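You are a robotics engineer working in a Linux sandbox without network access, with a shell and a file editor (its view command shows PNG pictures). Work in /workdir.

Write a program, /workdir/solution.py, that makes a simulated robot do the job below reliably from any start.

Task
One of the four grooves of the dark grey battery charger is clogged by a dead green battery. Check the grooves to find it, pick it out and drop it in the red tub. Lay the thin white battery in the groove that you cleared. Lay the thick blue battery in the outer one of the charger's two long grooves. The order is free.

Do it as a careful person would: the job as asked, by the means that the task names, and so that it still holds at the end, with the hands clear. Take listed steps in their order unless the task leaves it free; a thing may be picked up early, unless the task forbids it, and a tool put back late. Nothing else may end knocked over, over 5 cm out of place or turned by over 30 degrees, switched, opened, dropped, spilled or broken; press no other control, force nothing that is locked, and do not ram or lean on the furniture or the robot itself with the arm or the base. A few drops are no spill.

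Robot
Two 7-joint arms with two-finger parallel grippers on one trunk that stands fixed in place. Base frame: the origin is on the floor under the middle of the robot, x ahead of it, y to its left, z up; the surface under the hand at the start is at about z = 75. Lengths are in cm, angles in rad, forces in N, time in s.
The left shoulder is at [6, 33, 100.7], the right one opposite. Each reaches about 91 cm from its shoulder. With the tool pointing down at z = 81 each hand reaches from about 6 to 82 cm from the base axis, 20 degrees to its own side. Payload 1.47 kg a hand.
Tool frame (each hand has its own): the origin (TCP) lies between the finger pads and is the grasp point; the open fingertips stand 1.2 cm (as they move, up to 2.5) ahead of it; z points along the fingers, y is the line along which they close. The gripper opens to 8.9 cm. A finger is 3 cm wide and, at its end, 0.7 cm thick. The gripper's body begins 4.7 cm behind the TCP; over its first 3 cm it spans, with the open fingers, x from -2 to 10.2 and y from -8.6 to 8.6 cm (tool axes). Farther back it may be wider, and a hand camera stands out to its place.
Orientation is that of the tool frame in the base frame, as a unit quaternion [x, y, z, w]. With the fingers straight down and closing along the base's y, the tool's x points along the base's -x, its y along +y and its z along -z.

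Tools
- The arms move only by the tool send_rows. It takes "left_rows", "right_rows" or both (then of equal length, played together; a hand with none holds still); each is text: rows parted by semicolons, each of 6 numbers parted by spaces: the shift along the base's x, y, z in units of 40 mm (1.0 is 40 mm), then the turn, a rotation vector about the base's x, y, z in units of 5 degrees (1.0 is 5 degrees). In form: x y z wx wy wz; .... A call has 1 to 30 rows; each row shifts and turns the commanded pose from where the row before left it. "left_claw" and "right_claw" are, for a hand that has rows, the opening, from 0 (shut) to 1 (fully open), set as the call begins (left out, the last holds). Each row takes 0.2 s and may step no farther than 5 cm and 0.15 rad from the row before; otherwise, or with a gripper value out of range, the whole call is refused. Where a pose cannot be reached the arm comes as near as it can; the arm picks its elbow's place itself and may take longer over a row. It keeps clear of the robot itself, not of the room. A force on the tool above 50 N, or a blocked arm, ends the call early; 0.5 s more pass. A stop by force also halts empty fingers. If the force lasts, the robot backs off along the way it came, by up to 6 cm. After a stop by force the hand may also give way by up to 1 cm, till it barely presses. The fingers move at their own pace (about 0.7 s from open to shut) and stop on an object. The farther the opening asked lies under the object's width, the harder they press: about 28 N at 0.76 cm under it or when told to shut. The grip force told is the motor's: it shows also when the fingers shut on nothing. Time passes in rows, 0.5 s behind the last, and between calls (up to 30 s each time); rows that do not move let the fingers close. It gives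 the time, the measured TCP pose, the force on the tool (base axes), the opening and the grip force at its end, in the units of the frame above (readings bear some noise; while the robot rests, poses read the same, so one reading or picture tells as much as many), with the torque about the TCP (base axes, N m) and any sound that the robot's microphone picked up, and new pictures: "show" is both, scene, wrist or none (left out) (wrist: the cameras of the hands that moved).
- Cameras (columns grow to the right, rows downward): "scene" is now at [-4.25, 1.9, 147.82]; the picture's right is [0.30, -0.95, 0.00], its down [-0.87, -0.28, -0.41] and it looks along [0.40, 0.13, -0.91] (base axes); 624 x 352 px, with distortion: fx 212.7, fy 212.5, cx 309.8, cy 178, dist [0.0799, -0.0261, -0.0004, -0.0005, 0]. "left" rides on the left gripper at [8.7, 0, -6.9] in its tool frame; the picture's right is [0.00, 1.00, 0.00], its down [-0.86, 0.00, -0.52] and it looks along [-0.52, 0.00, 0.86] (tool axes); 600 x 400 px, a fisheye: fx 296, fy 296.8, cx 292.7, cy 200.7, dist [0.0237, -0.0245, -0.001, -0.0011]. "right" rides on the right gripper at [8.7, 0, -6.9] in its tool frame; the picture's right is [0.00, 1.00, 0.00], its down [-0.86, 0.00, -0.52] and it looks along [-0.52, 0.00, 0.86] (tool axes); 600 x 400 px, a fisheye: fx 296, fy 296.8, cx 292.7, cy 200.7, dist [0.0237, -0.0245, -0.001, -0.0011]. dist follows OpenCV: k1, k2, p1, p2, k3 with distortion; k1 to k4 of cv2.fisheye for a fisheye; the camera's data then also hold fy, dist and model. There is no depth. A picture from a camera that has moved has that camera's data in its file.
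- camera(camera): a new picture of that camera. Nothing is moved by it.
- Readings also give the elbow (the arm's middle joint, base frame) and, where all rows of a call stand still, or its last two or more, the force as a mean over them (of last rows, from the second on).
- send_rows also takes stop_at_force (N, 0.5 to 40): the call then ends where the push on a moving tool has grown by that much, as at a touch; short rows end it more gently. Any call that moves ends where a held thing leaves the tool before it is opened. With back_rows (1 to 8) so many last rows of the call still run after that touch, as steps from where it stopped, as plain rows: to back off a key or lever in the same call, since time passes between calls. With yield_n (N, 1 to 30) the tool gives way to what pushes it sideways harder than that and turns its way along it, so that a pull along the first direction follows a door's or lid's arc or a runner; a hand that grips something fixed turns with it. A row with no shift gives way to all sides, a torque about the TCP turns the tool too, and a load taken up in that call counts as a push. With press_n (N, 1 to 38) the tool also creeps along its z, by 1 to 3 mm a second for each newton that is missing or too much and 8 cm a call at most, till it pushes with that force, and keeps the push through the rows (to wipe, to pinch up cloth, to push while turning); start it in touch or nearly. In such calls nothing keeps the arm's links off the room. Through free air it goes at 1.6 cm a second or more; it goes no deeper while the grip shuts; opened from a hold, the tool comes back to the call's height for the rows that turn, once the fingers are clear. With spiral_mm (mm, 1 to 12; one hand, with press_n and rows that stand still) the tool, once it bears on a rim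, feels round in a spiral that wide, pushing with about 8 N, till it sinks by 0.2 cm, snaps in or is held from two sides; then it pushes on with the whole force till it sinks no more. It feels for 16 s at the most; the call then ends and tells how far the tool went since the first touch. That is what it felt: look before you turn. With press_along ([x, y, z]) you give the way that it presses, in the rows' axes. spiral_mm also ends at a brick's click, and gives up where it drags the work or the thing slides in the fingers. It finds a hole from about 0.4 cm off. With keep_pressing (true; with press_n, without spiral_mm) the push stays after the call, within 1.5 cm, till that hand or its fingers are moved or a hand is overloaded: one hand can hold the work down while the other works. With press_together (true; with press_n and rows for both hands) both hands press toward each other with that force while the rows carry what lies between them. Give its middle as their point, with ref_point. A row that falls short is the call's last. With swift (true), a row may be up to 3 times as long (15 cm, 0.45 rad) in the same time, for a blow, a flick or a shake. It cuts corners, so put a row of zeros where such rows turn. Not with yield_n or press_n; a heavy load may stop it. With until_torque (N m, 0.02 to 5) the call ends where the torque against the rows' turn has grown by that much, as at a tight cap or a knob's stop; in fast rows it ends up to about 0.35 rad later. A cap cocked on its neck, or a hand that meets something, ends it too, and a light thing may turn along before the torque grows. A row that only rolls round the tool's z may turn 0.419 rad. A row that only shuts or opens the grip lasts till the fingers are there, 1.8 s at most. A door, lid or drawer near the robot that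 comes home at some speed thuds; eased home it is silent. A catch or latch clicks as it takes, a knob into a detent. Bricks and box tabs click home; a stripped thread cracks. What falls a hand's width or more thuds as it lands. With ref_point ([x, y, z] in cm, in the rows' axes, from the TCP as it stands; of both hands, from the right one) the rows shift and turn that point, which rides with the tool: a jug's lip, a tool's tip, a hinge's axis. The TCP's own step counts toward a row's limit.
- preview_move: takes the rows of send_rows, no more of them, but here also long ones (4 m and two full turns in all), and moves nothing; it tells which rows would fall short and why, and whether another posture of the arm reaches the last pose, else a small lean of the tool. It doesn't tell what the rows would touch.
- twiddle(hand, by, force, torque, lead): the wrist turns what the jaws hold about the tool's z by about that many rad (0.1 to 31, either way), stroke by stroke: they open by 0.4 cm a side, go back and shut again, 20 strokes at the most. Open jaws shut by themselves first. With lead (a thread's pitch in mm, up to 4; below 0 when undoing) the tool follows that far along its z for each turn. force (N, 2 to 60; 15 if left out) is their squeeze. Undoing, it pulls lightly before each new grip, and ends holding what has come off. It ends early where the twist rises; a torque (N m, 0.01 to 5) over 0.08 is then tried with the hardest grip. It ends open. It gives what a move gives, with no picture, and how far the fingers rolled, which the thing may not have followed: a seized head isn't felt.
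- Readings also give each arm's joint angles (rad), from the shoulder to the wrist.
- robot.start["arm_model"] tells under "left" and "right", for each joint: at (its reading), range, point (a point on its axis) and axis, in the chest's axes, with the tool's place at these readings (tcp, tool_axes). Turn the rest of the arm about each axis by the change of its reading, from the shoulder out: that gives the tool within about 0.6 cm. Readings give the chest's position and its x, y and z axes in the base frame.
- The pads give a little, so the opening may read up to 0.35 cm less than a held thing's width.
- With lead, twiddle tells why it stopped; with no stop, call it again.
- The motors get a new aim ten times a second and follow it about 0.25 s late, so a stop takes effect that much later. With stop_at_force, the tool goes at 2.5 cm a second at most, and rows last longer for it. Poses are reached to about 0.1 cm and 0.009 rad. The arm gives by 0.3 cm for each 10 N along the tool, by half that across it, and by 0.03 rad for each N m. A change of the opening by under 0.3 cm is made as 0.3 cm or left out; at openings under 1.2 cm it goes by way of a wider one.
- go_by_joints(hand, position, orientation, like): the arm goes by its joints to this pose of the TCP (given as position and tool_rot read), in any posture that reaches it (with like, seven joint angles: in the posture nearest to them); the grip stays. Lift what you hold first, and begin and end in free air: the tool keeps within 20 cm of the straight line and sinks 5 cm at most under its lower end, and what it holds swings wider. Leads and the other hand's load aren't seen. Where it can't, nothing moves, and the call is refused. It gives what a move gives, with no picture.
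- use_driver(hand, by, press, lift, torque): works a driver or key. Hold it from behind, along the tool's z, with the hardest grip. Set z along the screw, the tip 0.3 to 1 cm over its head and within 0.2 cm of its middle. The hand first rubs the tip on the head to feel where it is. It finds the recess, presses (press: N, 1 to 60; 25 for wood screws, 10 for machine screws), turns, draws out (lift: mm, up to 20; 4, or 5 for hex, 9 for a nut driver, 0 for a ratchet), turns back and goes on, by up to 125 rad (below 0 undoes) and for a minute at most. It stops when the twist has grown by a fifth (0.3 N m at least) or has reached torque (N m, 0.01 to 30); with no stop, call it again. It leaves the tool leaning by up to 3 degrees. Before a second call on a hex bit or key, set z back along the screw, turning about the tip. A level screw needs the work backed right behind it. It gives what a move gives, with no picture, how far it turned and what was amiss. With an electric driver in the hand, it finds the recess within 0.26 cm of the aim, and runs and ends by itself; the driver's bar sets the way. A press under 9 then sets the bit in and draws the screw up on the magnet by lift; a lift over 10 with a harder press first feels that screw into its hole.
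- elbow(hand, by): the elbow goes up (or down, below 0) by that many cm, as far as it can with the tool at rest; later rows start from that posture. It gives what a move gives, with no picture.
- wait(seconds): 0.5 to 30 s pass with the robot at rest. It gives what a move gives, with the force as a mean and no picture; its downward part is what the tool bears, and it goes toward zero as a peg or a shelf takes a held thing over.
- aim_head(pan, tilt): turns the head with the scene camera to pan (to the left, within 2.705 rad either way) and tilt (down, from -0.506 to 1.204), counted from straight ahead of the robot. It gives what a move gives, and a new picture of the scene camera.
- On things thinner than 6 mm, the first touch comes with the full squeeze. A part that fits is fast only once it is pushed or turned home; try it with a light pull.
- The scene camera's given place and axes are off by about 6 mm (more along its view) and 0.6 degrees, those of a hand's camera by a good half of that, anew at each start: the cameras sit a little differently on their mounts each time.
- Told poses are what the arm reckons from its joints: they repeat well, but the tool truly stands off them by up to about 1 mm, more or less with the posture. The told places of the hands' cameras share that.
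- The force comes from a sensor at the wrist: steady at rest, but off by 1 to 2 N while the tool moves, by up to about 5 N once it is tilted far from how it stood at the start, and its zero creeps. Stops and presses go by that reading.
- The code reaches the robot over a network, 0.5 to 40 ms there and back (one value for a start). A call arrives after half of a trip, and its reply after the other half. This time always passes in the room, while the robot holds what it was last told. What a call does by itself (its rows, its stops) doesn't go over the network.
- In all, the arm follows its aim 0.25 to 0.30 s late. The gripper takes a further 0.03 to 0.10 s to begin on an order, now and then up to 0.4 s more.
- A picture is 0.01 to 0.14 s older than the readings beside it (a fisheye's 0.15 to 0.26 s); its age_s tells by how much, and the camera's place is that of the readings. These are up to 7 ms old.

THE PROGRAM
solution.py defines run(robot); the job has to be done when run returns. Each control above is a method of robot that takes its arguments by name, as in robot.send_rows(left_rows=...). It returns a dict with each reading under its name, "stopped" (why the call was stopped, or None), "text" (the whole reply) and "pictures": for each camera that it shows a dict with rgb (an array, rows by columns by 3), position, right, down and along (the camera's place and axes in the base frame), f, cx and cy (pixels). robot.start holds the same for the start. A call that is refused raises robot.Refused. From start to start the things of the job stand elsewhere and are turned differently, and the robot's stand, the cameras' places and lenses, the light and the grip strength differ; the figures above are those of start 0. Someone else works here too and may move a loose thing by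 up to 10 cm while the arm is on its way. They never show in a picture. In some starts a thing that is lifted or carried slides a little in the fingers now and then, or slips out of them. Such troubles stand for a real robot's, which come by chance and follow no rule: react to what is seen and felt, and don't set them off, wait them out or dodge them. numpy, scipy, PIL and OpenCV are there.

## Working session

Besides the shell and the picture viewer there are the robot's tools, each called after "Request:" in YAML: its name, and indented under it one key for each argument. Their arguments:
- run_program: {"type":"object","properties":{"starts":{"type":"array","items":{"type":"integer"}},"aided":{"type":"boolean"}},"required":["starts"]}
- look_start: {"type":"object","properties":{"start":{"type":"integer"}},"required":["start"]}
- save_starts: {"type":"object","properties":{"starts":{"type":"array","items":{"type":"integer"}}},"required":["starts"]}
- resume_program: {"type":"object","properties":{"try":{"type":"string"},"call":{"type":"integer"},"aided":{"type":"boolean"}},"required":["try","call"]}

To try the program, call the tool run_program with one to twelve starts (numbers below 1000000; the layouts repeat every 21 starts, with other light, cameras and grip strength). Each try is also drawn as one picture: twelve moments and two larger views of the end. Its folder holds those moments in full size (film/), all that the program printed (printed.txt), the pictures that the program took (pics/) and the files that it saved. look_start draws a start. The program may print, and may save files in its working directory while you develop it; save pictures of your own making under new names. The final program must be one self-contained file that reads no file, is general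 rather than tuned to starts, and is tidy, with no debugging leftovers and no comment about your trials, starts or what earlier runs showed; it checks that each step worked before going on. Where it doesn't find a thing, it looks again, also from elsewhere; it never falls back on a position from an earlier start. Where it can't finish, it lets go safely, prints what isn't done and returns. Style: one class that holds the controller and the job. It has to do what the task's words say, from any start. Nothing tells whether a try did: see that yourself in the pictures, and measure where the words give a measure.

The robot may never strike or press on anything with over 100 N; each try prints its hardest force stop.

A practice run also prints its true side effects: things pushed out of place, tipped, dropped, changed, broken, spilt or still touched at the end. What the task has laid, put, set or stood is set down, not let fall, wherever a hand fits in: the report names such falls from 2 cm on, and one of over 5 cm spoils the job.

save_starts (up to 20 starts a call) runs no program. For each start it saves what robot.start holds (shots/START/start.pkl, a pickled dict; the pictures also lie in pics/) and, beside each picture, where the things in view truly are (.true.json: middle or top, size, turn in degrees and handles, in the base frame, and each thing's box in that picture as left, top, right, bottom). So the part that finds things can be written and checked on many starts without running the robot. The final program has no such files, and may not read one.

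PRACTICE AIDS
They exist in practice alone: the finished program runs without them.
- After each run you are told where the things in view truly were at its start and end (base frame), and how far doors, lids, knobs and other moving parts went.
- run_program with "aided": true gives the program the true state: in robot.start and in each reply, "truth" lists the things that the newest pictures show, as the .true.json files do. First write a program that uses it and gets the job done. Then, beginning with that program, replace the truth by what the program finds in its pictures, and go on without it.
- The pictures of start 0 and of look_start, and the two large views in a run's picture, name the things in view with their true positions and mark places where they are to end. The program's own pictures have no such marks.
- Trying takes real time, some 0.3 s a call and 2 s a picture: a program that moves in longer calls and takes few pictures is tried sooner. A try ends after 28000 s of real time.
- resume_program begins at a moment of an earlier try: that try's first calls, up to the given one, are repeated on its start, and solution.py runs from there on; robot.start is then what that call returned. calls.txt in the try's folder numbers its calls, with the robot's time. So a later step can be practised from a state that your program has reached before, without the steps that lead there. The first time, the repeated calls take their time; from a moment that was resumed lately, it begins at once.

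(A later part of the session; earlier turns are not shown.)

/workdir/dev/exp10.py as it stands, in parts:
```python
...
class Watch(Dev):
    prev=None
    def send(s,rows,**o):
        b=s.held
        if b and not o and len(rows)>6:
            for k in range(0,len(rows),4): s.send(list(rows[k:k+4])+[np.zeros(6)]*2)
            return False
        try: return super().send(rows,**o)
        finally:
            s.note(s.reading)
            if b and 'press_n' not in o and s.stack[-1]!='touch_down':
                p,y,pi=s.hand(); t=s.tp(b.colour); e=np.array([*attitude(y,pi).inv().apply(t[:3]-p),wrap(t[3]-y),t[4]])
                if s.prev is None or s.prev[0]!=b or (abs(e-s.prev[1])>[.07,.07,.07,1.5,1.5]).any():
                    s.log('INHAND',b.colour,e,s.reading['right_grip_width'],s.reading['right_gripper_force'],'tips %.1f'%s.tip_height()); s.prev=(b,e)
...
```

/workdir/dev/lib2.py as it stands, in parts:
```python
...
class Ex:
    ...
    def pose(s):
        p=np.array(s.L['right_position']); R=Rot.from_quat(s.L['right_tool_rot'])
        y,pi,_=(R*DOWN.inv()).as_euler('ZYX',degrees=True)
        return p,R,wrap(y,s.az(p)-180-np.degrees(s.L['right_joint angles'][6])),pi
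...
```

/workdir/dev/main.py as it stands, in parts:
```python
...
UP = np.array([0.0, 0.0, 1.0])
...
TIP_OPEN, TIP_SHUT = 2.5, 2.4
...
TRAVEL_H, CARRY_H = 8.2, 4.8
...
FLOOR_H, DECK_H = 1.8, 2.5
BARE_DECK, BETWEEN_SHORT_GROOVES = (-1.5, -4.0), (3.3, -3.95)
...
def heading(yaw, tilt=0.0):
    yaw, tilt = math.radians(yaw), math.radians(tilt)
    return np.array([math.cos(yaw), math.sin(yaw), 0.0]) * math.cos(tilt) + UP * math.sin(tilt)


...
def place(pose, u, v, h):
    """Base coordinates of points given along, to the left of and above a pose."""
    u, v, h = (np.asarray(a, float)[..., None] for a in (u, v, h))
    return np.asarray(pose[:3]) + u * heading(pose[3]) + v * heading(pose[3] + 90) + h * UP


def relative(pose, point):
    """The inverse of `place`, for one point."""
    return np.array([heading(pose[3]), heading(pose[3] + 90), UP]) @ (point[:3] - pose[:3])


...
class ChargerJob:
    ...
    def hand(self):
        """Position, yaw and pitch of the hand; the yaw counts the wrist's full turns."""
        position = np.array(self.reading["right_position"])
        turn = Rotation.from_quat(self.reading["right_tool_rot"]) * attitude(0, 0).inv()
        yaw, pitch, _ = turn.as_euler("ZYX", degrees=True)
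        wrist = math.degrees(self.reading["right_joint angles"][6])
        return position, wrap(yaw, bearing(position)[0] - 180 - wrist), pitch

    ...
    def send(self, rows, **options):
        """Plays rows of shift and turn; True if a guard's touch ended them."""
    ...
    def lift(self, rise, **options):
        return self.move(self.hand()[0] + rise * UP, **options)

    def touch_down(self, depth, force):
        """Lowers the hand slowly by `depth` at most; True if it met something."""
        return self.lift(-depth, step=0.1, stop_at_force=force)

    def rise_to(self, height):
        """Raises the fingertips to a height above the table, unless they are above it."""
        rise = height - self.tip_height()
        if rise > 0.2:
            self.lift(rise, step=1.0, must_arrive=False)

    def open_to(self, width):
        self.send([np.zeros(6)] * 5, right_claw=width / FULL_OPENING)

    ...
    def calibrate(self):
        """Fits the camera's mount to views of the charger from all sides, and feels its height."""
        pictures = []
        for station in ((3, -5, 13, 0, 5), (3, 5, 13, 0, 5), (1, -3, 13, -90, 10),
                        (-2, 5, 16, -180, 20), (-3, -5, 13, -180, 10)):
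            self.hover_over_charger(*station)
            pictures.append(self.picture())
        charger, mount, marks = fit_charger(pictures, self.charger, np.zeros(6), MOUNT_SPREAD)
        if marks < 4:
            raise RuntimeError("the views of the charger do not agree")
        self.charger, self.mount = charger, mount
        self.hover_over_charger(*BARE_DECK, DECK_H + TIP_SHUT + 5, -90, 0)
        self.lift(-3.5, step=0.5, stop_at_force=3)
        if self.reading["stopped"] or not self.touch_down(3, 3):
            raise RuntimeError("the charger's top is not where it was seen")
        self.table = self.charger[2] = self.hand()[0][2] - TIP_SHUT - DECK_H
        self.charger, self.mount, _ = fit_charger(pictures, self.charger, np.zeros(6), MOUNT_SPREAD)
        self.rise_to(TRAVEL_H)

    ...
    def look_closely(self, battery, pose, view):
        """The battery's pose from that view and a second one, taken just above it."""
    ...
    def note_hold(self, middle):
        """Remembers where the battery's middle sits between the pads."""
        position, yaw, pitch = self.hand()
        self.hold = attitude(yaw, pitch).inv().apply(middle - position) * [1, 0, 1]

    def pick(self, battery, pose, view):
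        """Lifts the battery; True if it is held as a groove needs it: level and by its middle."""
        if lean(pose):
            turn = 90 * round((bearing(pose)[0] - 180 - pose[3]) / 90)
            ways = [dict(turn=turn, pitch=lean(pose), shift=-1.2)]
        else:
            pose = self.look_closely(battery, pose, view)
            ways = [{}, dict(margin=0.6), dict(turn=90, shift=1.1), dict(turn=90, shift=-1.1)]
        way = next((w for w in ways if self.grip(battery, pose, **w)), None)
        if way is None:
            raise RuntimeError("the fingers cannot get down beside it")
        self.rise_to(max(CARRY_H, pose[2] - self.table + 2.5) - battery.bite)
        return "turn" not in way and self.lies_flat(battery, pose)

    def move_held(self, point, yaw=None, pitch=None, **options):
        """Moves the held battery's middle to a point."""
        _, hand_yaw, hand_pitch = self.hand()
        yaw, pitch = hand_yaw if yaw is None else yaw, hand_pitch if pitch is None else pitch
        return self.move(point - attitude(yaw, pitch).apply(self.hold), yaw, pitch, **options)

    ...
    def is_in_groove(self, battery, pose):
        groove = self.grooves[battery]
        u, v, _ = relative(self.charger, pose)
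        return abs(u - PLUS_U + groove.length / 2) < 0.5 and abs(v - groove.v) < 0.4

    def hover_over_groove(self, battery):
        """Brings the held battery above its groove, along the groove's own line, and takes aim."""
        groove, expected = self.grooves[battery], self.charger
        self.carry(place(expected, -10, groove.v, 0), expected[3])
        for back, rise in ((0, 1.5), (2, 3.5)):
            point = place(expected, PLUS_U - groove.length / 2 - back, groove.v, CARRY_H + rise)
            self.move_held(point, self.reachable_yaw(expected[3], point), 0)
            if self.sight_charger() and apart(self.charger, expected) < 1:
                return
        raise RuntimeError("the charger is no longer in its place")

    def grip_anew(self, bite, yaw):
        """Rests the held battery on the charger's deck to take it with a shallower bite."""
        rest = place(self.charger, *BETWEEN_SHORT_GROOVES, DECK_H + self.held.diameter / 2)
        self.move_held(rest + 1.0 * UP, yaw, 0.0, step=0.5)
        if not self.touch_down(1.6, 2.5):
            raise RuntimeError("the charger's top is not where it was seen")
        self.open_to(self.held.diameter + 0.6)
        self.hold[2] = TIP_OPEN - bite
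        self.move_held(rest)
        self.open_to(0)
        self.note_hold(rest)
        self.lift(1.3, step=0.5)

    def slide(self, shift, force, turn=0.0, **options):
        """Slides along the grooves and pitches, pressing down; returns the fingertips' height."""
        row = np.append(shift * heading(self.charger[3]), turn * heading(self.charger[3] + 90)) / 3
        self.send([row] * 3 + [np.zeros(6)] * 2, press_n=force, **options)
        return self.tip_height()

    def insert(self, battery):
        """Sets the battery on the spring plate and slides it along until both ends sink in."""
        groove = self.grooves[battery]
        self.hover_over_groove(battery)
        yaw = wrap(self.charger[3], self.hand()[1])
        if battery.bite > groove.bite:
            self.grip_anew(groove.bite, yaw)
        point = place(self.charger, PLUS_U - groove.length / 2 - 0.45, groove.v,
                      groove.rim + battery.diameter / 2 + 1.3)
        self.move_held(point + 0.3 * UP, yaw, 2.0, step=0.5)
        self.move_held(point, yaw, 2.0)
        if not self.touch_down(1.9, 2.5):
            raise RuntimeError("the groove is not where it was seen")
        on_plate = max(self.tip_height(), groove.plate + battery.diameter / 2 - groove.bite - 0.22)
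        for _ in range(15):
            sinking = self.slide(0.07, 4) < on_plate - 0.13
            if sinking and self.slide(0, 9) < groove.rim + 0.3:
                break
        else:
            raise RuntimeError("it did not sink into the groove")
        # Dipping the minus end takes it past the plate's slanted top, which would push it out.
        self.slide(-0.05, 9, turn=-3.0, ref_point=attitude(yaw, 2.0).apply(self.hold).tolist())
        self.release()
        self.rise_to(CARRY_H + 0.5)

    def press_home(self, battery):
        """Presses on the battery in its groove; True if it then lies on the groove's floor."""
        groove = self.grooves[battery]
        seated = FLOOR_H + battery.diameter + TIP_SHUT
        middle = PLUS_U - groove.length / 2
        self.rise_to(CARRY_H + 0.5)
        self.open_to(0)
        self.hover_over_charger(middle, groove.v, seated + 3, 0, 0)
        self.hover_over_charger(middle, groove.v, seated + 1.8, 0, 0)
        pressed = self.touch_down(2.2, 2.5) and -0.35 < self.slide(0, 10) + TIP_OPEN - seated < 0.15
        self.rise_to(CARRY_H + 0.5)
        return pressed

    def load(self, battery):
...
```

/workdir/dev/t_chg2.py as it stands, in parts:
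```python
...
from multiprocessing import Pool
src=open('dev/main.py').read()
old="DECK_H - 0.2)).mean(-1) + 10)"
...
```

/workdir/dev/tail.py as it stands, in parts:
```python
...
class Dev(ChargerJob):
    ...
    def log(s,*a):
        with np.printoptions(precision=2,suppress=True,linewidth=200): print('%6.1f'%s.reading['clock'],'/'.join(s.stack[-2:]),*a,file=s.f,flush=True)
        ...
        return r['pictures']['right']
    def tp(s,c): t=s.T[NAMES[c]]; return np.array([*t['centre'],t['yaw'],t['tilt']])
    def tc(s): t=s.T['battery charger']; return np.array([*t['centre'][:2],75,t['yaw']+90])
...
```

```bash
cd /workdir && python3 - <<'EOF'
s=open('dev/main.py').read()
def rep(old,new):
    global s
    assert s.count(old)==1, old
    s=s.replace(old,new)

rep('''    def rise_to(self, height):
''','''    def touch_charger(self, depth):
        if not self.touch_down(depth, 2.5):
            raise RuntimeError("the charger's top is not where it was seen")

    def rise_to(self, height):
''')
rep('''        self.lift(-3.5, step=0.5, stop_at_force=3)
        if self.reading["stopped"] or not self.touch_down(3, 3):
            raise RuntimeError("the charger's top is not where it was seen")
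''','''        if self.lift(-3.5, step=0.5, stop_at_force=3):
            raise RuntimeError("something is in the way above the charger")
        self.touch_charger(3)
''')
rep('''            pose = self.look_closely(battery, pose, view)
            ways =''','''            pose = self.look_closely(battery, pose, view)
            if battery in self.grooves and self.is_clamped(battery, pose):
                raise RuntimeError("it is clamped in its groove, and would lift the charger")
            ways =''')
rep('''    def hover_over_groove(self, battery):
''','''    def is_clamped(self, battery, pose):
        """Whether the groove's spring holds the battery; a loose one lies tilted or askew."""
        parallel = abs(heading(*pose[3:]) @ heading(self.charger[3])) > math.cos(math.radians(7))
        return parallel and self.is_in_groove(battery, pose)

    def hover_over_groove(self, battery):
''')
rep('''        rest = place(self.charger, *BETWEEN_SHORT_GROOVES, DECK_H + self.held.diameter / 2)
        self.move_held(rest + 1.0 * UP, yaw, 0.0, step=0.5)
        if not self.touch_down(1.6, 2.5):
            raise RuntimeError("the charger's top is not where it was seen")
        self.open_to(self.held.diameter + 0.6)
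        self.hold[2] = TIP_OPEN - bite
        self.move_held(rest)
        self.open_to(0)
        self.note_hold(rest)
        self.lift(1.3, step=0.5)
''','''        radius = self.held.diameter / 2
        above = place(self.charger, *BETWEEN_SHORT_GROOVES, DECK_H + radius + 1.0)
        self.move_held(above, yaw, 0.0, step=0.5)
        self.touch_charger(1.8)
        self.open_to(self.held.diameter + 0.6)
        self.touch_charger(0.9)
        self.lift(radius - bite)
        self.open_to(0)
        self.hold[2] = TIP_OPEN - bite
        self.lift(1.3, step=0.5)
''')
rep('''        if not self.touch_down(1.9, 2.5):
            raise RuntimeError("the groove is not where it was seen")
''','''        self.touch_charger(1.9)
''')
rep('''            if sinking and self.slide(0, 9) < groove.rim + 0.3:
                break
        else:
            raise''','''            if sinking and self.slide(0, 9) < max(groove.rim + 0.3, on_plate - 0.4):
                break
        if not sinking:
            raise''')
rep('''        pressed = self.touch_down(2.2, 2.5) and -0.35 < self.slide(0, 10) + TIP_OPEN - seated < 0.15
        self.rise_to(CARRY_H + 0.5)
        return pressed
''','''        self.touch_charger(2.4)
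        for force in (10, 14, 18):
            # The hand yields sideways, so that a battery that rests on the rim can roll in.
            self.send([np.zeros(6)] * 10, press_n=force, yield_n=1)
            proud = self.hand()[0][2] - self.table - seated
            if proud < 0.15:
                break
        self.rise_to(CARRY_H + 0.5)
        return -0.28 < proud < 0.15
''')
open('dev/main.py','w').write(s)

t=open('dev/tail.py').read()
t=t.replace("""    def tp(s,c):""","""    def send(s,rows,**o):
        r=super().send(rows,**o)
        if 'yield_n' in o: s.log('PRESS',o['press_n'],relative(s.charger,s.hand()[0]),np.array(s.hand()[1:]),s.reading['right_ft_force'],'j2',s.reading['right_joint angles'][1])
        return r
    def tp(s,c):""")
open('dev/tail.py','w').write(t)
EOF
awk 'length>100' dev/main.py; cat dev/main.py dev/tail.py > solution.py; python3 -c "import ast;ast.parse(open('solution.py').read())"
```

```text
(no output)
```

Request:
run_program:
  starts: [3008,3010,47,2034]
  aided: true

```text
start 3008: the program ran to its end; ended at 305 s after 157 calls; force stops 0; side effects: none; picture: runs/044_start3008/film.png
truly, at the start (base frame, cm): alkaline AAA battery middle [65.0, -22.0, 78.1], turned 2.0 degrees; tub for used batteries top [30.6, 2.7, 75.2], turned -133.0 degrees; rechargeable AAA battery middle [43.1, -24.8, 75.5], turned 25.0 degrees; charger's right small bay top [64.9, -21.7, 76.8], turned -93.0 degrees; lithium battery middle [41.5, -14.1, 75.8], turned -165.0 degrees; charger's left big bay top [64.5, -10.2, 76.8], turned -93.0 degrees; tub for used batteries middle [30.6, 2.7, 78.5], turned -133.0 degrees; battery tester middle [61.0, -1.2, 76.7], turned -86.0 degrees; battery charger middle [62.0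, -15.8, 76.7], turned -93.0 degrees; tray for rechargeables middle [65.0, -35.0, 75.7], turned -94.0 degrees
truly, at the end (base frame, cm): alkaline AAA battery middle [30.6, 2.4, 75.7], turned -126.0 degrees; tub for used batteries top [30.6, 2.7, 75.2], turned -133.0 degrees; rechargeable AAA battery middle [65.0, -21.6, 77.3], turned -3.0 degrees; charger's right small bay top [65.0, -21.7, 76.8], turned -93.0 degrees; lithium battery middle [64.6, -10.2, 77.6], turned -3.0 degrees; charger's left big bay top [64.5, -10.2, 76.8], turned -93.0 degrees; battery spring middle [61.1, -14.1, 77.7], slid to -0.0 (shut 0.0, open 0.3); battery spring middle [61.1, -10.1, 77.7], slid to 0.19 (shut 0.0, open 0.3); battery charger middle [62.0, -15.8, 76.7], turned -93.0 degrees; battery spring middle [62.2, -3.2, 77.4], slid to -0.0 (shut 0.0, open 0.3); battery spring middle [59.9, 0.6, 77.7], slid to -0.0 (shut 0.0, open 0.3); battery tester middle [61.0, -1.2, 76.7], turned -86.0 degrees; tub for used batteries middle [30.6, 2.7, 78.5], turned -133.0 degrees; tray for rechargeables middle [65.0, -35.0, 75.7], turned -94.0 degrees; minus key middle [36.1, 75.8, 76.9], slid to -0.0 (shut 0.0, open 0.1); plus key middle [37.7, 74.9, 76.9], slid to -0.0 (shut 0.0, open 0.1)
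truly, parts that move: minus key slides from 0 (shut) to 1 (open) mm: -0 at the start, -0 to -0 on the way, -0 at the end; plus key slides from 0 (shut) to 1 (open) mm: -0 at the start, -0 to -0 on the way, -0 at the end; mode key slides from 0 (shut) to 1 (open) mm: -0 at the start, -0 to -0 on the way, -0 at the end; fan key slides from 0 (shut) to 1 (open) mm: -0 at the start, -0 to -0 on the way, -0 at the end; power key slides from 0 (shut) to 1 (open) mm: -0 at the start, -0 to -0 on the way, -0 at the end; battery spring slides from 0 (shut) to 3 (open) mm: -0 at the start, -0 to 2 on the way, -0 at the end; battery cover slides from 0 (shut) to 54 (open) mm: 0 at the start, 0 to 0 on the way, 0 at the end
t 304.8 pics 37

start 3010: the program ran to its end; ended at 282 s after 147 calls; force stops 0; side effects: none; picture: runs/044_start3010/film.png
truly, at the start (base frame, cm): alkaline AAA battery middle [60.0, -12.0, 78.1], turned 2.0 degrees; tub for used batteries top [33.2, 26.1, 75.2], turned 159.0 degrees; rechargeable AAA battery middle [28.3, -11.5, 75.5], turned -43.0 degrees; charger's right small bay top [59.9, -11.7, 76.8], turned -93.0 degrees; lithium battery middle [35.9, 11.2, 75.8], turned -142.0 degrees; charger's left big bay top [59.5, -0.2, 76.8], turned -93.0 degrees; tub for used batteries middle [33.2, 26.1, 78.5], turned 159.0 degrees; battery tester middle [56.0, 8.8, 76.7], turned -86.0 degrees; battery charger middle [57.0, -5.8, 76.7], turned -93.0 degrees; tray for rechargeables middle [60.0, -25.0, 75.7], turned -94.0 degrees; eraser middle [71.0, 9.5, 75.6], turned -65.0 degrees
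truly, at the end (base frame, cm): alkaline AAA battery middle [33.3, 26.2, 75.7], turned -115.0 degrees; tub for used batteries top [33.2, 26.1, 75.2], turned 159.0 degrees; rechargeable AAA battery middle [60.0, -11.6, 77.3], turned -3.0 degrees; charger's right small bay top [59.9, -11.7, 76.8], turned -93.0 degrees; lithium battery middle [59.6, -0.1, 77.6], turned -3.0 degrees; charger's left big bay top [59.5, -0.2, 76.8], turned -93.0 degrees; battery spring middle [57.6, -11.5, 77.4], slid to 0.19 (shut 0.0, open 0.3); battery spring middle [58.0, -8.1, 77.4], slid to -0.0 (shut 0.0, open 0.3); tray for rechargeables middle [60.0, -25.0, 75.7], turned -94.0 degrees; battery spring middle [56.1, -4.1, 77.7], slid to -0.0 (shut 0.0, open 0.3); battery charger middle [57.0, -5.8, 76.7], turned -93.0 degrees; battery spring middle [56.1, -0.1, 77.7], slid to 0.19 (shut 0.0, open 0.3); tray for lithium batteries middle [70.5, -24.0, 75.9], turned -87.0 degrees; battery spring middle [57.2, 6.8, 77.4], slid to -0.0 (shut 0.0, open 0.3); battery spring middle [54.9, 10.6, 77.7], slid to -0.0 (shut 0.0, open 0.3); battery tester middle [56.0, 8.8, 76.7], turned -86.0 degrees
truly, parts that move: battery cover slides from 0 (shut) to 54 (open) mm: 0 at the start, 0 to 0 on the way, 0 at the end; battery spring slides from 0 (shut) to 3 (open) mm: -0 at the start, -0 to 1.9 on the way, -0 at the end
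t 281.9 pics 34

start 47: the program ran to its end; ended at 313 s after 158 calls; force stops 0; side effects: none; picture: runs/044_start47/film.png
truly, at the start (base frame, cm): alkaline AAA battery middle [65.0, -22.0, 78.1], turned 2.0 degrees; tub for used batteries top [30.6, 2.7, 75.2], turned -133.0 degrees; rechargeable AAA battery middle [43.1, -24.8, 75.5], turned 25.0 degrees; charger's right small bay top [64.9, -21.7, 76.8], turned -93.0 degrees; lithium battery middle [41.5, -14.1, 75.8], turned -165.0 degrees; charger's left big bay top [64.5, -10.2, 76.8], turned -93.0 degrees; tub for used batteries middle [30.6, 2.7, 78.5], turned -133.0 degrees; battery tester middle [61.0, -1.2, 76.7], turned -86.0 degrees; battery charger middle [62.0, -15.8, 76.7], turned -93.0 degrees; tray for rechargeables middle [65.0, -35.0, 75.7], turned -94.0 degrees; eraser middle [76.0, -0.5, 75.6], turned -65.0 degrees
truly, at the end (base frame, cm): alkaline AAA battery middle [30.6, 2.6, 75.7], turned -123.0 degrees; tub for used batteries top [30.6, 2.7, 75.2], turned -133.0 degrees; rechargeable AAA battery middle [65.1, -21.6, 77.3], turned -3.0 degrees; charger's right small bay top [65.0, -21.7, 76.8], turned -93.0 degrees; lithium battery middle [64.6, -10.1, 77.6], turned -3.0 degrees; charger's left big bay top [64.5, -10.3, 76.8], turned -93.0 degrees; battery spring middle [61.1, -14.1, 77.7], slid to -0.0 (shut 0.0, open 0.3); battery spring middle [61.1, -10.1, 77.7], slid to 0.19 (shut 0.0, open 0.3); battery charger middle [62.0, -15.8, 76.7], turned -93.0 degrees; battery spring middle [62.2, -3.2, 77.4], slid to -0.0 (shut 0.0, open 0.3); battery spring middle [59.9, 0.6, 77.7], slid to -0.0 (shut 0.0, open 0.3); battery tester middle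 [61.0, -1.2, 76.7], turned -86.0 degrees; tub for used batteries middle [30.6, 2.7, 78.5], turned -133.0 degrees; tray for rechargeables middle [65.0, -35.0, 75.7], turned -94.0 degrees; gold remote middle [38.5, 78.2, 75.9], turned -28.0 degrees; tray for lithium batteries middle [75.5, -34.0, 75.9], turned -87.0 degrees
truly, parts that move: battery spring slides from 0 (shut) to 3 (open) mm: -0 at the start, -0 to 2 on the way, -0 at the end; minus key slides from 0 (shut) to 1 (open) mm: -0 at the start, -0 to -0 on the way, -0 at the end; plus key slides from 0 (shut) to 1 (open) mm: -0 at the start, -0 to -0 on the way, -0 at the end; battery cover slides from 0 (shut) to 54 (open) mm: 0 at the start, 0 to 0 on the way, 0 at the end
t 312.6 pics 36

start 2034: the program ran to its end; ended at 286 s after 151 calls; force stops 0; side effects: none; picture: runs/044_start2034/film.png
truly, at the start (base frame, cm): alkaline AAA battery middle [60.0, -12.0, 78.1], turned 2.0 degrees; tub for used batteries top [37.0, 29.2, 75.2], turned 61.0 degrees; rechargeable AAA battery middle [28.5, -12.7, 75.5], turned 24.0 degrees; charger's right small bay top [59.9, -11.7, 76.8], turned -93.0 degrees; lithium battery middle [34.4, -2.6, 75.8], turned 20.0 degrees; charger's left big bay top [59.5, -0.2, 76.8], turned -93.0 degrees; tub for used batteries middle [37.0, 29.2, 78.5], turned 61.0 degrees; battery tester middle [56.0, 8.8, 76.7], turned -86.0 degrees; battery charger middle [57.0, -5.8, 76.7], turned -93.0 degrees
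truly, at the end (base frame, cm): alkaline AAA battery middle [36.1, 29.7, 75.7], turned -110.0 degrees; tub for used batteries top [37.0, 29.2, 75.2], turned 61.0 degrees; rechargeable AAA battery middle [60.0, -11.6, 77.3], turned -3.0 degrees; charger's right small bay top [59.9, -11.7, 76.8], turned -93.0 degrees; lithium battery middle [59.6, -0.1, 77.6], turned -3.0 degrees; charger's left big bay top [59.5, -0.3, 76.8], turned -93.0 degrees; battery spring middle [57.6, -11.6, 77.4], slid to 0.19 (shut 0.0, open 0.3); battery spring middle [58.0, -8.1, 77.4], slid to -0.0 (shut 0.0, open 0.3); tray for rechargeables middle [60.0, -25.0, 75.7], turned -94.0 degrees; battery spring middle [56.1, -4.1, 77.7], slid to -0.0 (shut 0.0, open 0.3); battery charger middle [57.0, -5.8, 76.7], turned -93.0 degrees; battery spring middle [56.2, -0.1, 77.7], slid to 0.19 (shut 0.0, open 0.3); tray for lithium batteries middle [70.5, -24.0, 75.9], turned -87.0 degrees; battery spring middle [57.2, 6.8, 77.4], slid to -0.0 (shut 0.0, open 0.3); battery spring middle [54.9, 10.6, 77.7], slid to -0.0 (shut 0.0, open 0.3); battery tester middle [56.0, 8.8, 76.7], turned -86.0 degrees
truly, parts that move: plus key slides from 0 (shut) to 1 (open) mm: -0 at the start, -0 to -0 on the way, -0 at the end; minus key slides from 0 (shut) to 1 (open) mm: -0 at the start, -0 to -0 on the way, -0 at the end; battery spring slides from 0 (shut) to 3 (open) mm: -0 at the start, -0 to 2 on the way, -0 at the end
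t 286.3 pics 34
```

```bash
cd /workdir && for s in 3008 3010 47 2034; do echo == $s; grep -E "calibrate table|insert/slide 0 9|insert/touch|grip_anew|PRESS|load/press_home|load/insert|EXC" runs/044_start$s/log.txt | cut -c1-120; grep -c insert/slide runs/044_start$s/log.txt; done
```

```text
== 3008
  40.7 calibrate table 74.83999999999999 mount [ 0.06 -0.15  0.26 -0.21 -0.33  0.05] charger [ 61.86 -15.86  74.84  -2.9
 144.8 grip_anew/touch_down True h 5.38 [0.3, -0.3, -0.1]
 147.8 grip_anew/touch_down True h 5.39 [0.3, -0.1, 0.2]
 152.3 insert/grip_anew REGRIP hold [-0.02  0.    2.25] true [-0.11  0.05  2.49] 1.05
 158.0 insert/touch_down True h 5.91 [0.3, 0.2, -0.5]
 167.3 insert/slide 0 9 0.33 [-4.8, -1.7, 8.6] Ty 0.04 [ 3.18 -5.6   5.36]
 174.2 load/insert None true uvh [ 3.3  -5.64  2.8 ] yaw 0 tilt 3.0 spr [0.18] chg [ 62.  -15.8  75.   -3. ]
 203.6 load/press_home PRESS 10 [ 3.33 -5.69  5.2 ] [-2.98  0.23] [0.1, -0.5, 9.0] j2 0.733
 206.3 load/press_home True true uvh [ 3.3  -5.64  2.3 ] yaw 0 tilt 4.0 spr [0.19] chg [ 62.  -15.8  75.   -3. ]
 250.3 insert/touch_down True h 6.07 [0.6, 0.2, 0.1]
 262.7 insert/slide 0 9 -0.01 [-0.8, -1.9, 8.9] Ty 0.07 [2.37 5.73 5.44]
 269.2 load/insert None true uvh [2.3  5.73 3.5 ] yaw 1 tilt 1.0 spr [0.17, 0.19] chg [ 62.  -15.8  75.   -3. ]
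 295.4 load/press_home PRESS 10 [2.26 5.67 5.79] [-2.75 -0.23] [-0.1, -0.3, 9.9] j2 0.841
 298.2 load/press_home True true uvh [2.3  5.73 2.6 ] yaw 0 tilt 3.0 spr [0.19, 0.19] chg [ 62.  -15.8  75.   -3. ]
16
== 3010
  39.8 calibrate table 75.07 mount [ 0.28  0.2   0.04 -0.22 -0.13  0.32] charger [57.08 -5.58 75.07 -2.95] [0.08 0.22 0.
 127.8 grip_anew/touch_down True h 4.98 [0.0, 0.5, 0.5]
 130.8 grip_anew/touch_down True h 4.99 [-0.3, 0.6, 0.4]
 135.7 insert/grip_anew REGRIP hold [-0.02 -0.    2.25] true [-0.04 -0.04  2.32] 1.03
 141.9 insert/touch_down True h 5.58 [0.0, 0.4, 0.3]
 152.9 insert/slide 0 9 0.13 [-6.0, -2.2, 10.6] Ty -0.06 [ 3.3  -5.63  5.16]
 159.5 load/insert None true uvh [ 3.29 -5.54  2.7 ] yaw 0 tilt 10.0 spr [0.18] chg [57.  -5.8 75.  -3. ]
 187.2 load/press_home PRESS 10 [ 3.33 -5.64  5.28] [-2.98 -0.36] [0.0, 1.4, 8.9] j2 0.689
 190.0 load/press_home True true uvh [ 3.3  -5.64  2.3 ] yaw 0 tilt 14.0 spr [0.19] chg [57.  -5.8 75.  -3. ]
 232.3 insert/touch_down True h 6.16 [-0.4, 0.8, 1.0]
 240.2 insert/slide 0 9 0.12 [-4.1, -2.6, 8.7] Ty -0.08 [2.18 5.76 5.57]
 246.8 load/insert None true uvh [2.29 5.93 3.5 ] yaw 0 tilt 1.0 spr [0.17, 0.19] chg [57.  -5.8 75.  -3. ]
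 272.9 load/press_home PRESS 10 [2.17 5.7  5.89] [-3.09 -0.12] [-1.2, 0.0, 9.5] j2 0.876
 275.4 load/press_home True true uvh [2.3  5.83 2.6 ] yaw 0 tilt 3.0 spr [0.19, 0.19] chg [57.  -5.8 75.  -3. ]
14
== 47
  39.7 calibrate table 75.08999999999999 mount [ 0.16 -0.14 -0.49 -0.46  0.11  0.14] charger [ 61.96 -15.68  75.09  -2.9
 143.0 grip_anew/touch_down True h 4.84 [0.0, -0.2, 0.2]
 146.0 grip_anew/touch_down True h 4.85 [-0.3, -0.1, 0.4]
 150.5 insert/grip_anew REGRIP hold [0.06 0.   2.25] true [ 0.02 -0.07  2.19] 1.05
 157.1 insert/touch_down True h 5.42 [0.0, -0.1, 0.6]
 174.3 insert/slide 0 9 -0.15 [-2.9, -0.4, 4.9] Ty -0.08 [ 3.56 -5.7   4.88]
 181.3 load/insert None true uvh [ 3.4  -5.63  2.7 ] yaw 0 tilt 2.0 spr [0.18] chg [ 62.  -15.8  75.   -3. ]
 210.4 load/press_home PRESS 10 [ 3.38 -5.64  5.17] [-2.75 -0.23] [1.3, -0.2, 8.3] j2 0.731
 213.1 load/press_home True true uvh [ 3.4  -5.63  2.3 ] yaw 0 tilt 1.0 spr [0.19] chg [ 62.  -15.8  75.   -3. ]
 256.9 insert/touch_down True h 6.22 [0.2, -0.1, 0.5]
 269.5 insert/slide 0 9 0.07 [-0.8, -1.9, 7.3] Ty -0.06 [2.35 5.75 5.52]
 276.4 load/insert None true uvh [2.3  5.83 3.3 ] yaw 0 tilt 2.0 spr [0.18, 0.19] chg [ 62.  -15.8  75.   -3. ]
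 303.3 load/press_home PRESS 10 [2.27 5.76 5.77] [-2.75 -0.11] [0.2, -0.2, 8.9] j2 0.84
 306.0 load/press_home True true uvh [2.3  5.83 2.6 ] yaw 0 tilt 2.0 spr [0.19, 0.19] chg [ 62.  -15.8  75.   -3. ]
21
== 2034
  39.7 calibrate table 74.91999999999999 mount [ 0.1   0.01 -0.07 -0.01  0.01 -0.02] charger [56.93 -5.84 74.92 -3.19] [
 127.1 grip_anew/touch_down True h 4.99 [0.4, 0.2, 0.0]
 130.1 grip_anew/touch_down True h 5.00 [0.0, 0.1, 0.3]
 134.5 insert/grip_anew REGRIP hold [ 0.03 -0.    2.25] true [-0.04 -0.03  2.11] 1.04
 140.8 insert/touch_down True h 5.51 [0.3, 0.0, 0.0]
 153.3 insert/slide 0 9 -0.03 [-2.4, -0.8, 8.1] Ty -0.01 [ 3.39 -5.61  5.  ]
 160.6 load/insert None true uvh [ 3.3  -5.73  2.8 ] yaw 0 tilt 3.0 spr [0.18] chg [57.  -5.8 75.  -3. ]
 188.2 load/press_home PRESS 10 [ 3.33 -5.56  5.2 ] [-3.21  0.01] [0.0, 0.2, 9.8] j2 0.693
 190.9 load/press_home True true uvh [ 3.3  -5.64  2.3 ] yaw 0 tilt 5.0 spr [0.19] chg [57.  -5.8 75.  -3. ]
 232.2 insert/touch_down True h 6.26 [0.6, 0.1, 0.0]
 244.7 insert/slide 0 9 -0.01 [-4.5, -1.7, 7.7] Ty 0.05 [2.32 5.84 5.44]
 251.1 load/insert None true uvh [2.3  5.73 3.3 ] yaw 0 tilt 1.0 spr [0.17, 0.19] chg [57.  -5.8 75.  -3. ]
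 277.4 load/press_home PRESS 10 [2.3  5.79 5.81] [-3.21 -0.1 ] [-0.6, -0.6, 9.6] j2 0.885
 279.9 load/press_home True true uvh [2.3  5.83 2.6 ] yaw 0 tilt 6.0 spr [0.19, 0.19] chg [57.  -5.8 75.  -3. ]
18
```

```bash
cd /workdir && cat > dev/exp15.py <<'EOF'

class X(Dev):
    mode = 0
    def insert(s, b):
        s.first = b not in s.spoilt; s.spoilt.add(b); s.k = 0
        try: return super().insert(b)
        finally: s.first = False
    def hover_over_groove(s, b):
        super().hover_over_groove(b)
        if s.first and s.mode in (1, 2):
            s.charger = s.charger + [0, 0.38 if s.mode == 1 else -0.42, 0, 0]
    def slide(s, shift, force, turn=0.0, **o):
        s.k += 1
        if s.first and s.mode in (0, 3) and s.k > (2 if s.mode == 0 else 4): return -1
        return super().slide(shift, force, turn, **o)
def run(robot):
    d = X(robot); d.spoilt = set(); d.first = False
    t = next(x for x in robot.start['truth'] if x['name'] == 'rechargeable AAA battery' and 'centre' in x)
    d.mode = {39.9: 0, 32.1: 1, 33.4: 2, 31.7: 3}[t['centre'][0]]
    d.run(); print('mode', d.mode, 't', d.reading['clock'])
EOF
cat dev/main.py dev/tail.py dev/exp15.py > solution.py
```

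```text
(no output)
```

Request:
run_program:
  starts: [3004,3005,3006,3009]
  aided: true

```text
start 3004: the program ran to its end; ended at 405 s after 202 calls; force stops 0; side effects: none; picture: runs/045_start3004/film.png
truly, at the start (base frame, cm): alkaline AAA battery middle [60.0, -17.0, 78.1], turned 2.0 degrees; tub for used batteries top [34.6, 11.3, 75.2], turned 176.0 degrees; rechargeable AAA battery middle [39.9, -17.4, 75.5], turned 85.0 degrees; charger's right small bay top [59.9, -16.7, 76.8], turned -93.0 degrees; lithium battery middle [41.5, -6.5, 75.8], turned -26.0 degrees; charger's left big bay top [59.5, -5.2, 76.8], turned -93.0 degrees; tub for used batteries middle [34.6, 11.3, 78.5], turned 176.0 degrees; battery charger middle [57.0, -10.8, 76.7], turned -93.0 degrees; tray for rechargeables middle [60.0, -30.0, 75.7], turned -94.0 degrees; battery tester middle [56.0, 3.8, 76.7], turned -86.0 degrees; tray for lithium batteries middle [70.5, -29.0, 75.9], turned -87.0 degrees
truly, at the end (base frame, cm): alkaline AAA battery middle [34.4, 11.3, 75.7], turned -122.0 degrees; tub for used batteries top [34.6, 11.3, 75.2], turned 176.0 degrees; rechargeable AAA battery middle [60.0, -16.6, 77.3], turned -3.0 degrees; charger's right small bay top [59.9, -16.7, 76.8], turned -93.0 degrees; lithium battery middle [59.6, -5.1, 77.6], turned -3.0 degrees; charger's left big bay top [59.5, -5.2, 76.8], turned -93.0 degrees; battery spring middle [58.0, -13.1, 77.4], slid to -0.0 (shut 0.0, open 0.3); battery spring middle [56.1, -9.1, 77.7], slid to -0.0 (shut 0.0, open 0.3); battery charger middle [57.0, -10.8, 76.7], turned -93.0 degrees; battery spring middle [56.1, -5.1, 77.7], slid to 0.19 (shut 0.0, open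 0.3); tray for rechargeables middle [60.0, -30.0, 75.7], turned -94.0 degrees; battery spring middle [57.2, 1.8, 77.4], slid to -0.0 (shut 0.0, open 0.3); battery spring middle [54.9, 5.6, 77.7], slid to -0.0 (shut 0.0, open 0.3); battery tester middle [56.0, 3.8, 76.7], turned -86.0 degrees; tray for lithium batteries middle [70.5, -29.0, 75.9], turned -87.0 degrees; minus key middle [31.1, 80.8, 76.9], slid to -0.0 (shut 0.0, open 0.1)
truly, parts that move: minus key slides from 0 (shut) to 1 (open) mm: -0 at the start, -0 to -0 on the way, -0 at the end; plus key slides from 0 (shut) to 1 (open) mm: -0 at the start, -0 to -0 on the way, -0 at the end; fan key slides from 0 (shut) to 1 (open) mm: -0 at the start, -0 to -0 on the way, -0 at the end; mode key slides from 0 (shut) to 1 (open) mm: -0 at the start, -0 to -0 on the way, -0 at the end; power key slides from 0 (shut) to 1 (open) mm: -0 at the start, -0 to -0 on the way, -0 at the end; battery spring slides from 0 (shut) to 3 (open) mm: -0 at the start, -0 to 1.9 on the way, -0 at the end
mode 0 t 404.6

start 3005: the program ran to its end; ended at 602 s after 293 calls; force stops 0; side effects: none; picture: runs/045_start3005/film.png
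truly, at the start (base frame, cm): alkaline AAA battery middle [60.0, -12.0, 78.1], turned 2.0 degrees; tub for used batteries top [38.9, 14.8, 75.2], turned 122.0 degrees; rechargeable AAA battery middle [32.1, -11.8, 75.5], turned 20.0 degrees; charger's right small bay top [59.9, -11.7, 76.8], turned -93.0 degrees; lithium battery middle [40.1, -2.7, 75.8], turned -141.0 degrees; charger's left big bay top [59.5, -0.2, 76.8], turned -93.0 degrees; tub for used batteries middle [38.9, 14.8, 78.5], turned 122.0 degrees; battery tester middle [56.0, 8.8, 76.7], turned -86.0 degrees; battery charger middle [57.0, -5.8, 76.7], turned -93.0 degrees; eraser middle [71.0, 9.5, 75.6], turned -65.0 degrees
truly, at the end (base frame, cm): alkaline AAA battery middle [38.7, 14.9, 75.7], turned -124.0 degrees; tub for used batteries top [38.9, 14.8, 75.2], turned 122.0 degrees; rechargeable AAA battery middle [60.1, -11.5, 77.3], turned -3.0 degrees; charger's right small bay top [60.0, -11.6, 76.8], turned -93.0 degrees; lithium battery middle [59.6, -0.1, 77.6], turned -3.0 degrees; charger's left big bay top [59.5, -0.2, 76.8], turned -93.0 degrees; battery spring middle [57.6, -11.5, 77.4], slid to 0.19 (shut 0.0, open 0.3); battery spring middle [58.0, -8.0, 77.4], slid to -0.0 (shut 0.0, open 0.3); battery spring middle [56.1, -4.0, 77.7], slid to -0.0 (shut 0.0, open 0.3); tray for rechargeables middle [60.0, -25.0, 75.7], turned -94.0 degrees; battery charger middle [57.0, -5.8, 76.7], turned -93.0 degrees; battery spring middle [56.1, 0.0, 77.7], slid to 0.19 (shut 0.0, open 0.3); tray for lithium batteries middle [70.5, -24.0, 75.9], turned -87.0 degrees; battery spring middle [57.2, 6.8, 77.4], slid to -0.0 (shut 0.0, open 0.3); battery spring middle [54.9, 10.6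, 77.7], slid to -0.0 (shut 0.0, open 0.3); battery tester middle [56.0, 8.8, 76.7], turned -86.0 degrees
truly, parts that move: battery spring slides from 0 (shut) to 3 (open) mm: -0 at the start, -0 to 2 on the way, -0 at the end
Blue battery: it is clamped in its groove, and would lift the charger.
Blue battery: it is clamped in its groove, and would lift the charger.
Blue battery: it is clamped in its groove, and would lift the charger.
Blue battery: it is clamped in its groove, and would lift the charger.
mode 1 t 601.9

start 3006: the program ran to its end; ended at 297 s after 153 calls; force stops 0; side effects: none; picture: runs/045_start3006/film.png
truly, at the start (base frame, cm): alkaline AAA battery middle [60.0, -12.0, 78.1], turned 2.0 degrees; tub for used batteries top [35.7, 27.6, 75.2], turned -18.0 degrees; rechargeable AAA battery middle [33.4, -15.6, 75.5], turned 58.0 degrees; charger's right small bay top [59.9, -11.7, 76.8], turned -93.0 degrees; lithium battery middle [37.7, 3.8, 75.8], turned -87.0 degrees; charger's left big bay top [59.5, -0.2, 76.8], turned -93.0 degrees; tub for used batteries middle [35.7, 27.6, 78.5], turned -18.0 degrees; tray for rechargeables middle [60.0, -25.0, 75.7], turned -94.0 degrees; battery charger middle [57.0, -5.8, 76.7], turned -93.0 degrees; battery tester middle [56.0, 8.8, 76.7], turned -86.0 degrees; tray for lithium batteries middle [70.5, -24.0, 75.9], turned -87.0 degrees
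truly, at the end (base frame, cm): alkaline AAA battery middle [35.6, 27.6, 75.7], turned -119.0 degrees; tub for used batteries top [35.7, 27.6, 75.2], turned -18.0 degrees; rechargeable AAA battery middle [59.9, -11.8, 77.3], turned -3.0 degrees; charger's right small bay top [59.9, -11.8, 76.8], turned -93.0 degrees; lithium battery middle [59.4, -0.4, 77.6], turned -3.0 degrees; charger's left big bay top [59.3, -0.3, 76.8], turned -93.0 degrees; battery spring middle [57.5, -11.7, 77.4], slid to 0.19 (shut 0.0, open 0.3); battery spring middle [57.8, -8.2, 77.4], slid to -0.0 (shut 0.0, open 0.3); battery spring middle [56.0, -4.2, 77.7], slid to -0.0 (shut 0.0, open 0.3); tray for rechargeables middle [60.0, -25.0, 75.7], turned -94.0 degrees; battery charger middle [56.9, -5.9, 76.7], turned -93.0 degrees; battery spring middle [56.0, -0.2, 77.7], slid to 0.19 (shut 0.0, open 0.3); tray for lithium batteries middle [70.5, -24.0, 75.9], turned -87.0 degrees; battery spring middle [57.2, 6.8, 77.4], slid to -0.0 (shut 0.0, open 0.3); battery spring middle [54.9, 10.6, 77.7], slid to -0.0 (shut 0.0, open 0.3); battery tester middle [56.0, 8.8, 76.7], turned -86.0 degrees
truly, parts that move: plus key slides from 0 (shut) to 1 (open) mm: -0 at the start, -0 to -0 on the way, -0 at the end; minus key slides from 0 (shut) to 1 (open) mm: -0 at the start, -0 to -0 on the way, -0 at the end; battery spring slides from 0 (shut) to 3 (open) mm: -0 at the start, -0 to 1.9 on the way, -0 at the end
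mode 2 t 296.9

start 3009: the program ran to its end; ended at 408 s after 206 calls; force stops 0; side effects: none; picture: runs/045_start3009/film.png
truly, at the start (base frame, cm): alkaline AAA battery middle [60.0, -12.0, 78.1], turned 2.0 degrees; tub for used batteries top [27.8, 32.4, 75.2], turned -163.0 degrees; rechargeable AAA battery middle [31.7, -12.9, 75.5], turned 157.0 degrees; charger's right small bay top [59.9, -11.7, 76.8], turned -93.0 degrees; lithium battery middle [40.9, -3.0, 75.8], turned -24.0 degrees; charger's left big bay top [59.5, -0.2, 76.8], turned -93.0 degrees; battery spring middle [54.9, 10.6, 77.7], slid to -0.0 (shut 0.0, open 0.3); battery tester middle [56.0, 8.8, 76.7], turned -86.0 degrees; battery spring middle [56.3, -0.1, 77.7], slid to -0.0 (shut 0.0, open 0.3); battery spring middle [56.1, -4.1, 77.7], slid to -0.0 (shut 0.0, open 0.3); tray for rechargeables middle [60.0, -25.0, 75.7], turned -94.0 degrees; tub for used batteries middle [27.8, 32.4, 78.5], turned -163.0 degrees; battery charger middle [57.0, -5.8, 76.7], turned -93.0 degrees; eraser middle [71.0, 9.5, 75.6], turned -65.0 degrees; tray for lithium batteries middle [70.5, -24.0, 75.9], turned -87.0 degrees
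truly, at the end (base frame, cm): alkaline AAA battery middle [26.9, 32.9, 75.7], turned -102.0 degrees; tub for used batteries top [27.8, 32.4, 75.2], turned -163.0 degrees; rechargeable AAA battery middle [60.0, -11.6, 77.3], turned -3.0 degrees; charger's right small bay top [59.9, -11.7, 76.8], turned -93.0 degrees; lithium battery middle [59.6, -0.1, 77.6], turned -3.0 degrees; charger's left big bay top [59.5, -0.2, 76.8], turned -93.0 degrees; battery spring middle [57.6, -11.5, 77.4], slid to 0.19 (shut 0.0, open 0.3); battery spring middle [57.9, -8.1, 77.4], slid to -0.0 (shut 0.0, open 0.3); battery spring middle [56.1, -4.1, 77.7], slid to -0.0 (shut 0.0, open 0.3); tray for rechargeables middle [60.0, -25.0, 75.7], turned -94.0 degrees; battery charger middle [57.0, -5.8, 76.7], turned -93.0 degrees; battery spring middle [56.1, -0.1, 77.7], slid to 0.19 (shut 0.0, open 0.3); tray for lithium batteries middle [70.5, -24.0, 75.9], turned -87.0 degrees; battery spring middle [57.2, 6.8, 77.4], slid to -0.0 (shut 0.0, open 0.3); battery spring middle [54.9, 10.6, 77.7], slid to -0.0 (shut 0.0, open 0.3); battery tester middle [56.0, 8.8, 76.7], turned -86.0 degrees
truly, parts that move: battery spring slides from 0 (shut) to 3 (open) mm: -0 at the start, -0 to 2 on the way, -0 at the end
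mode 3 t 407.6
```

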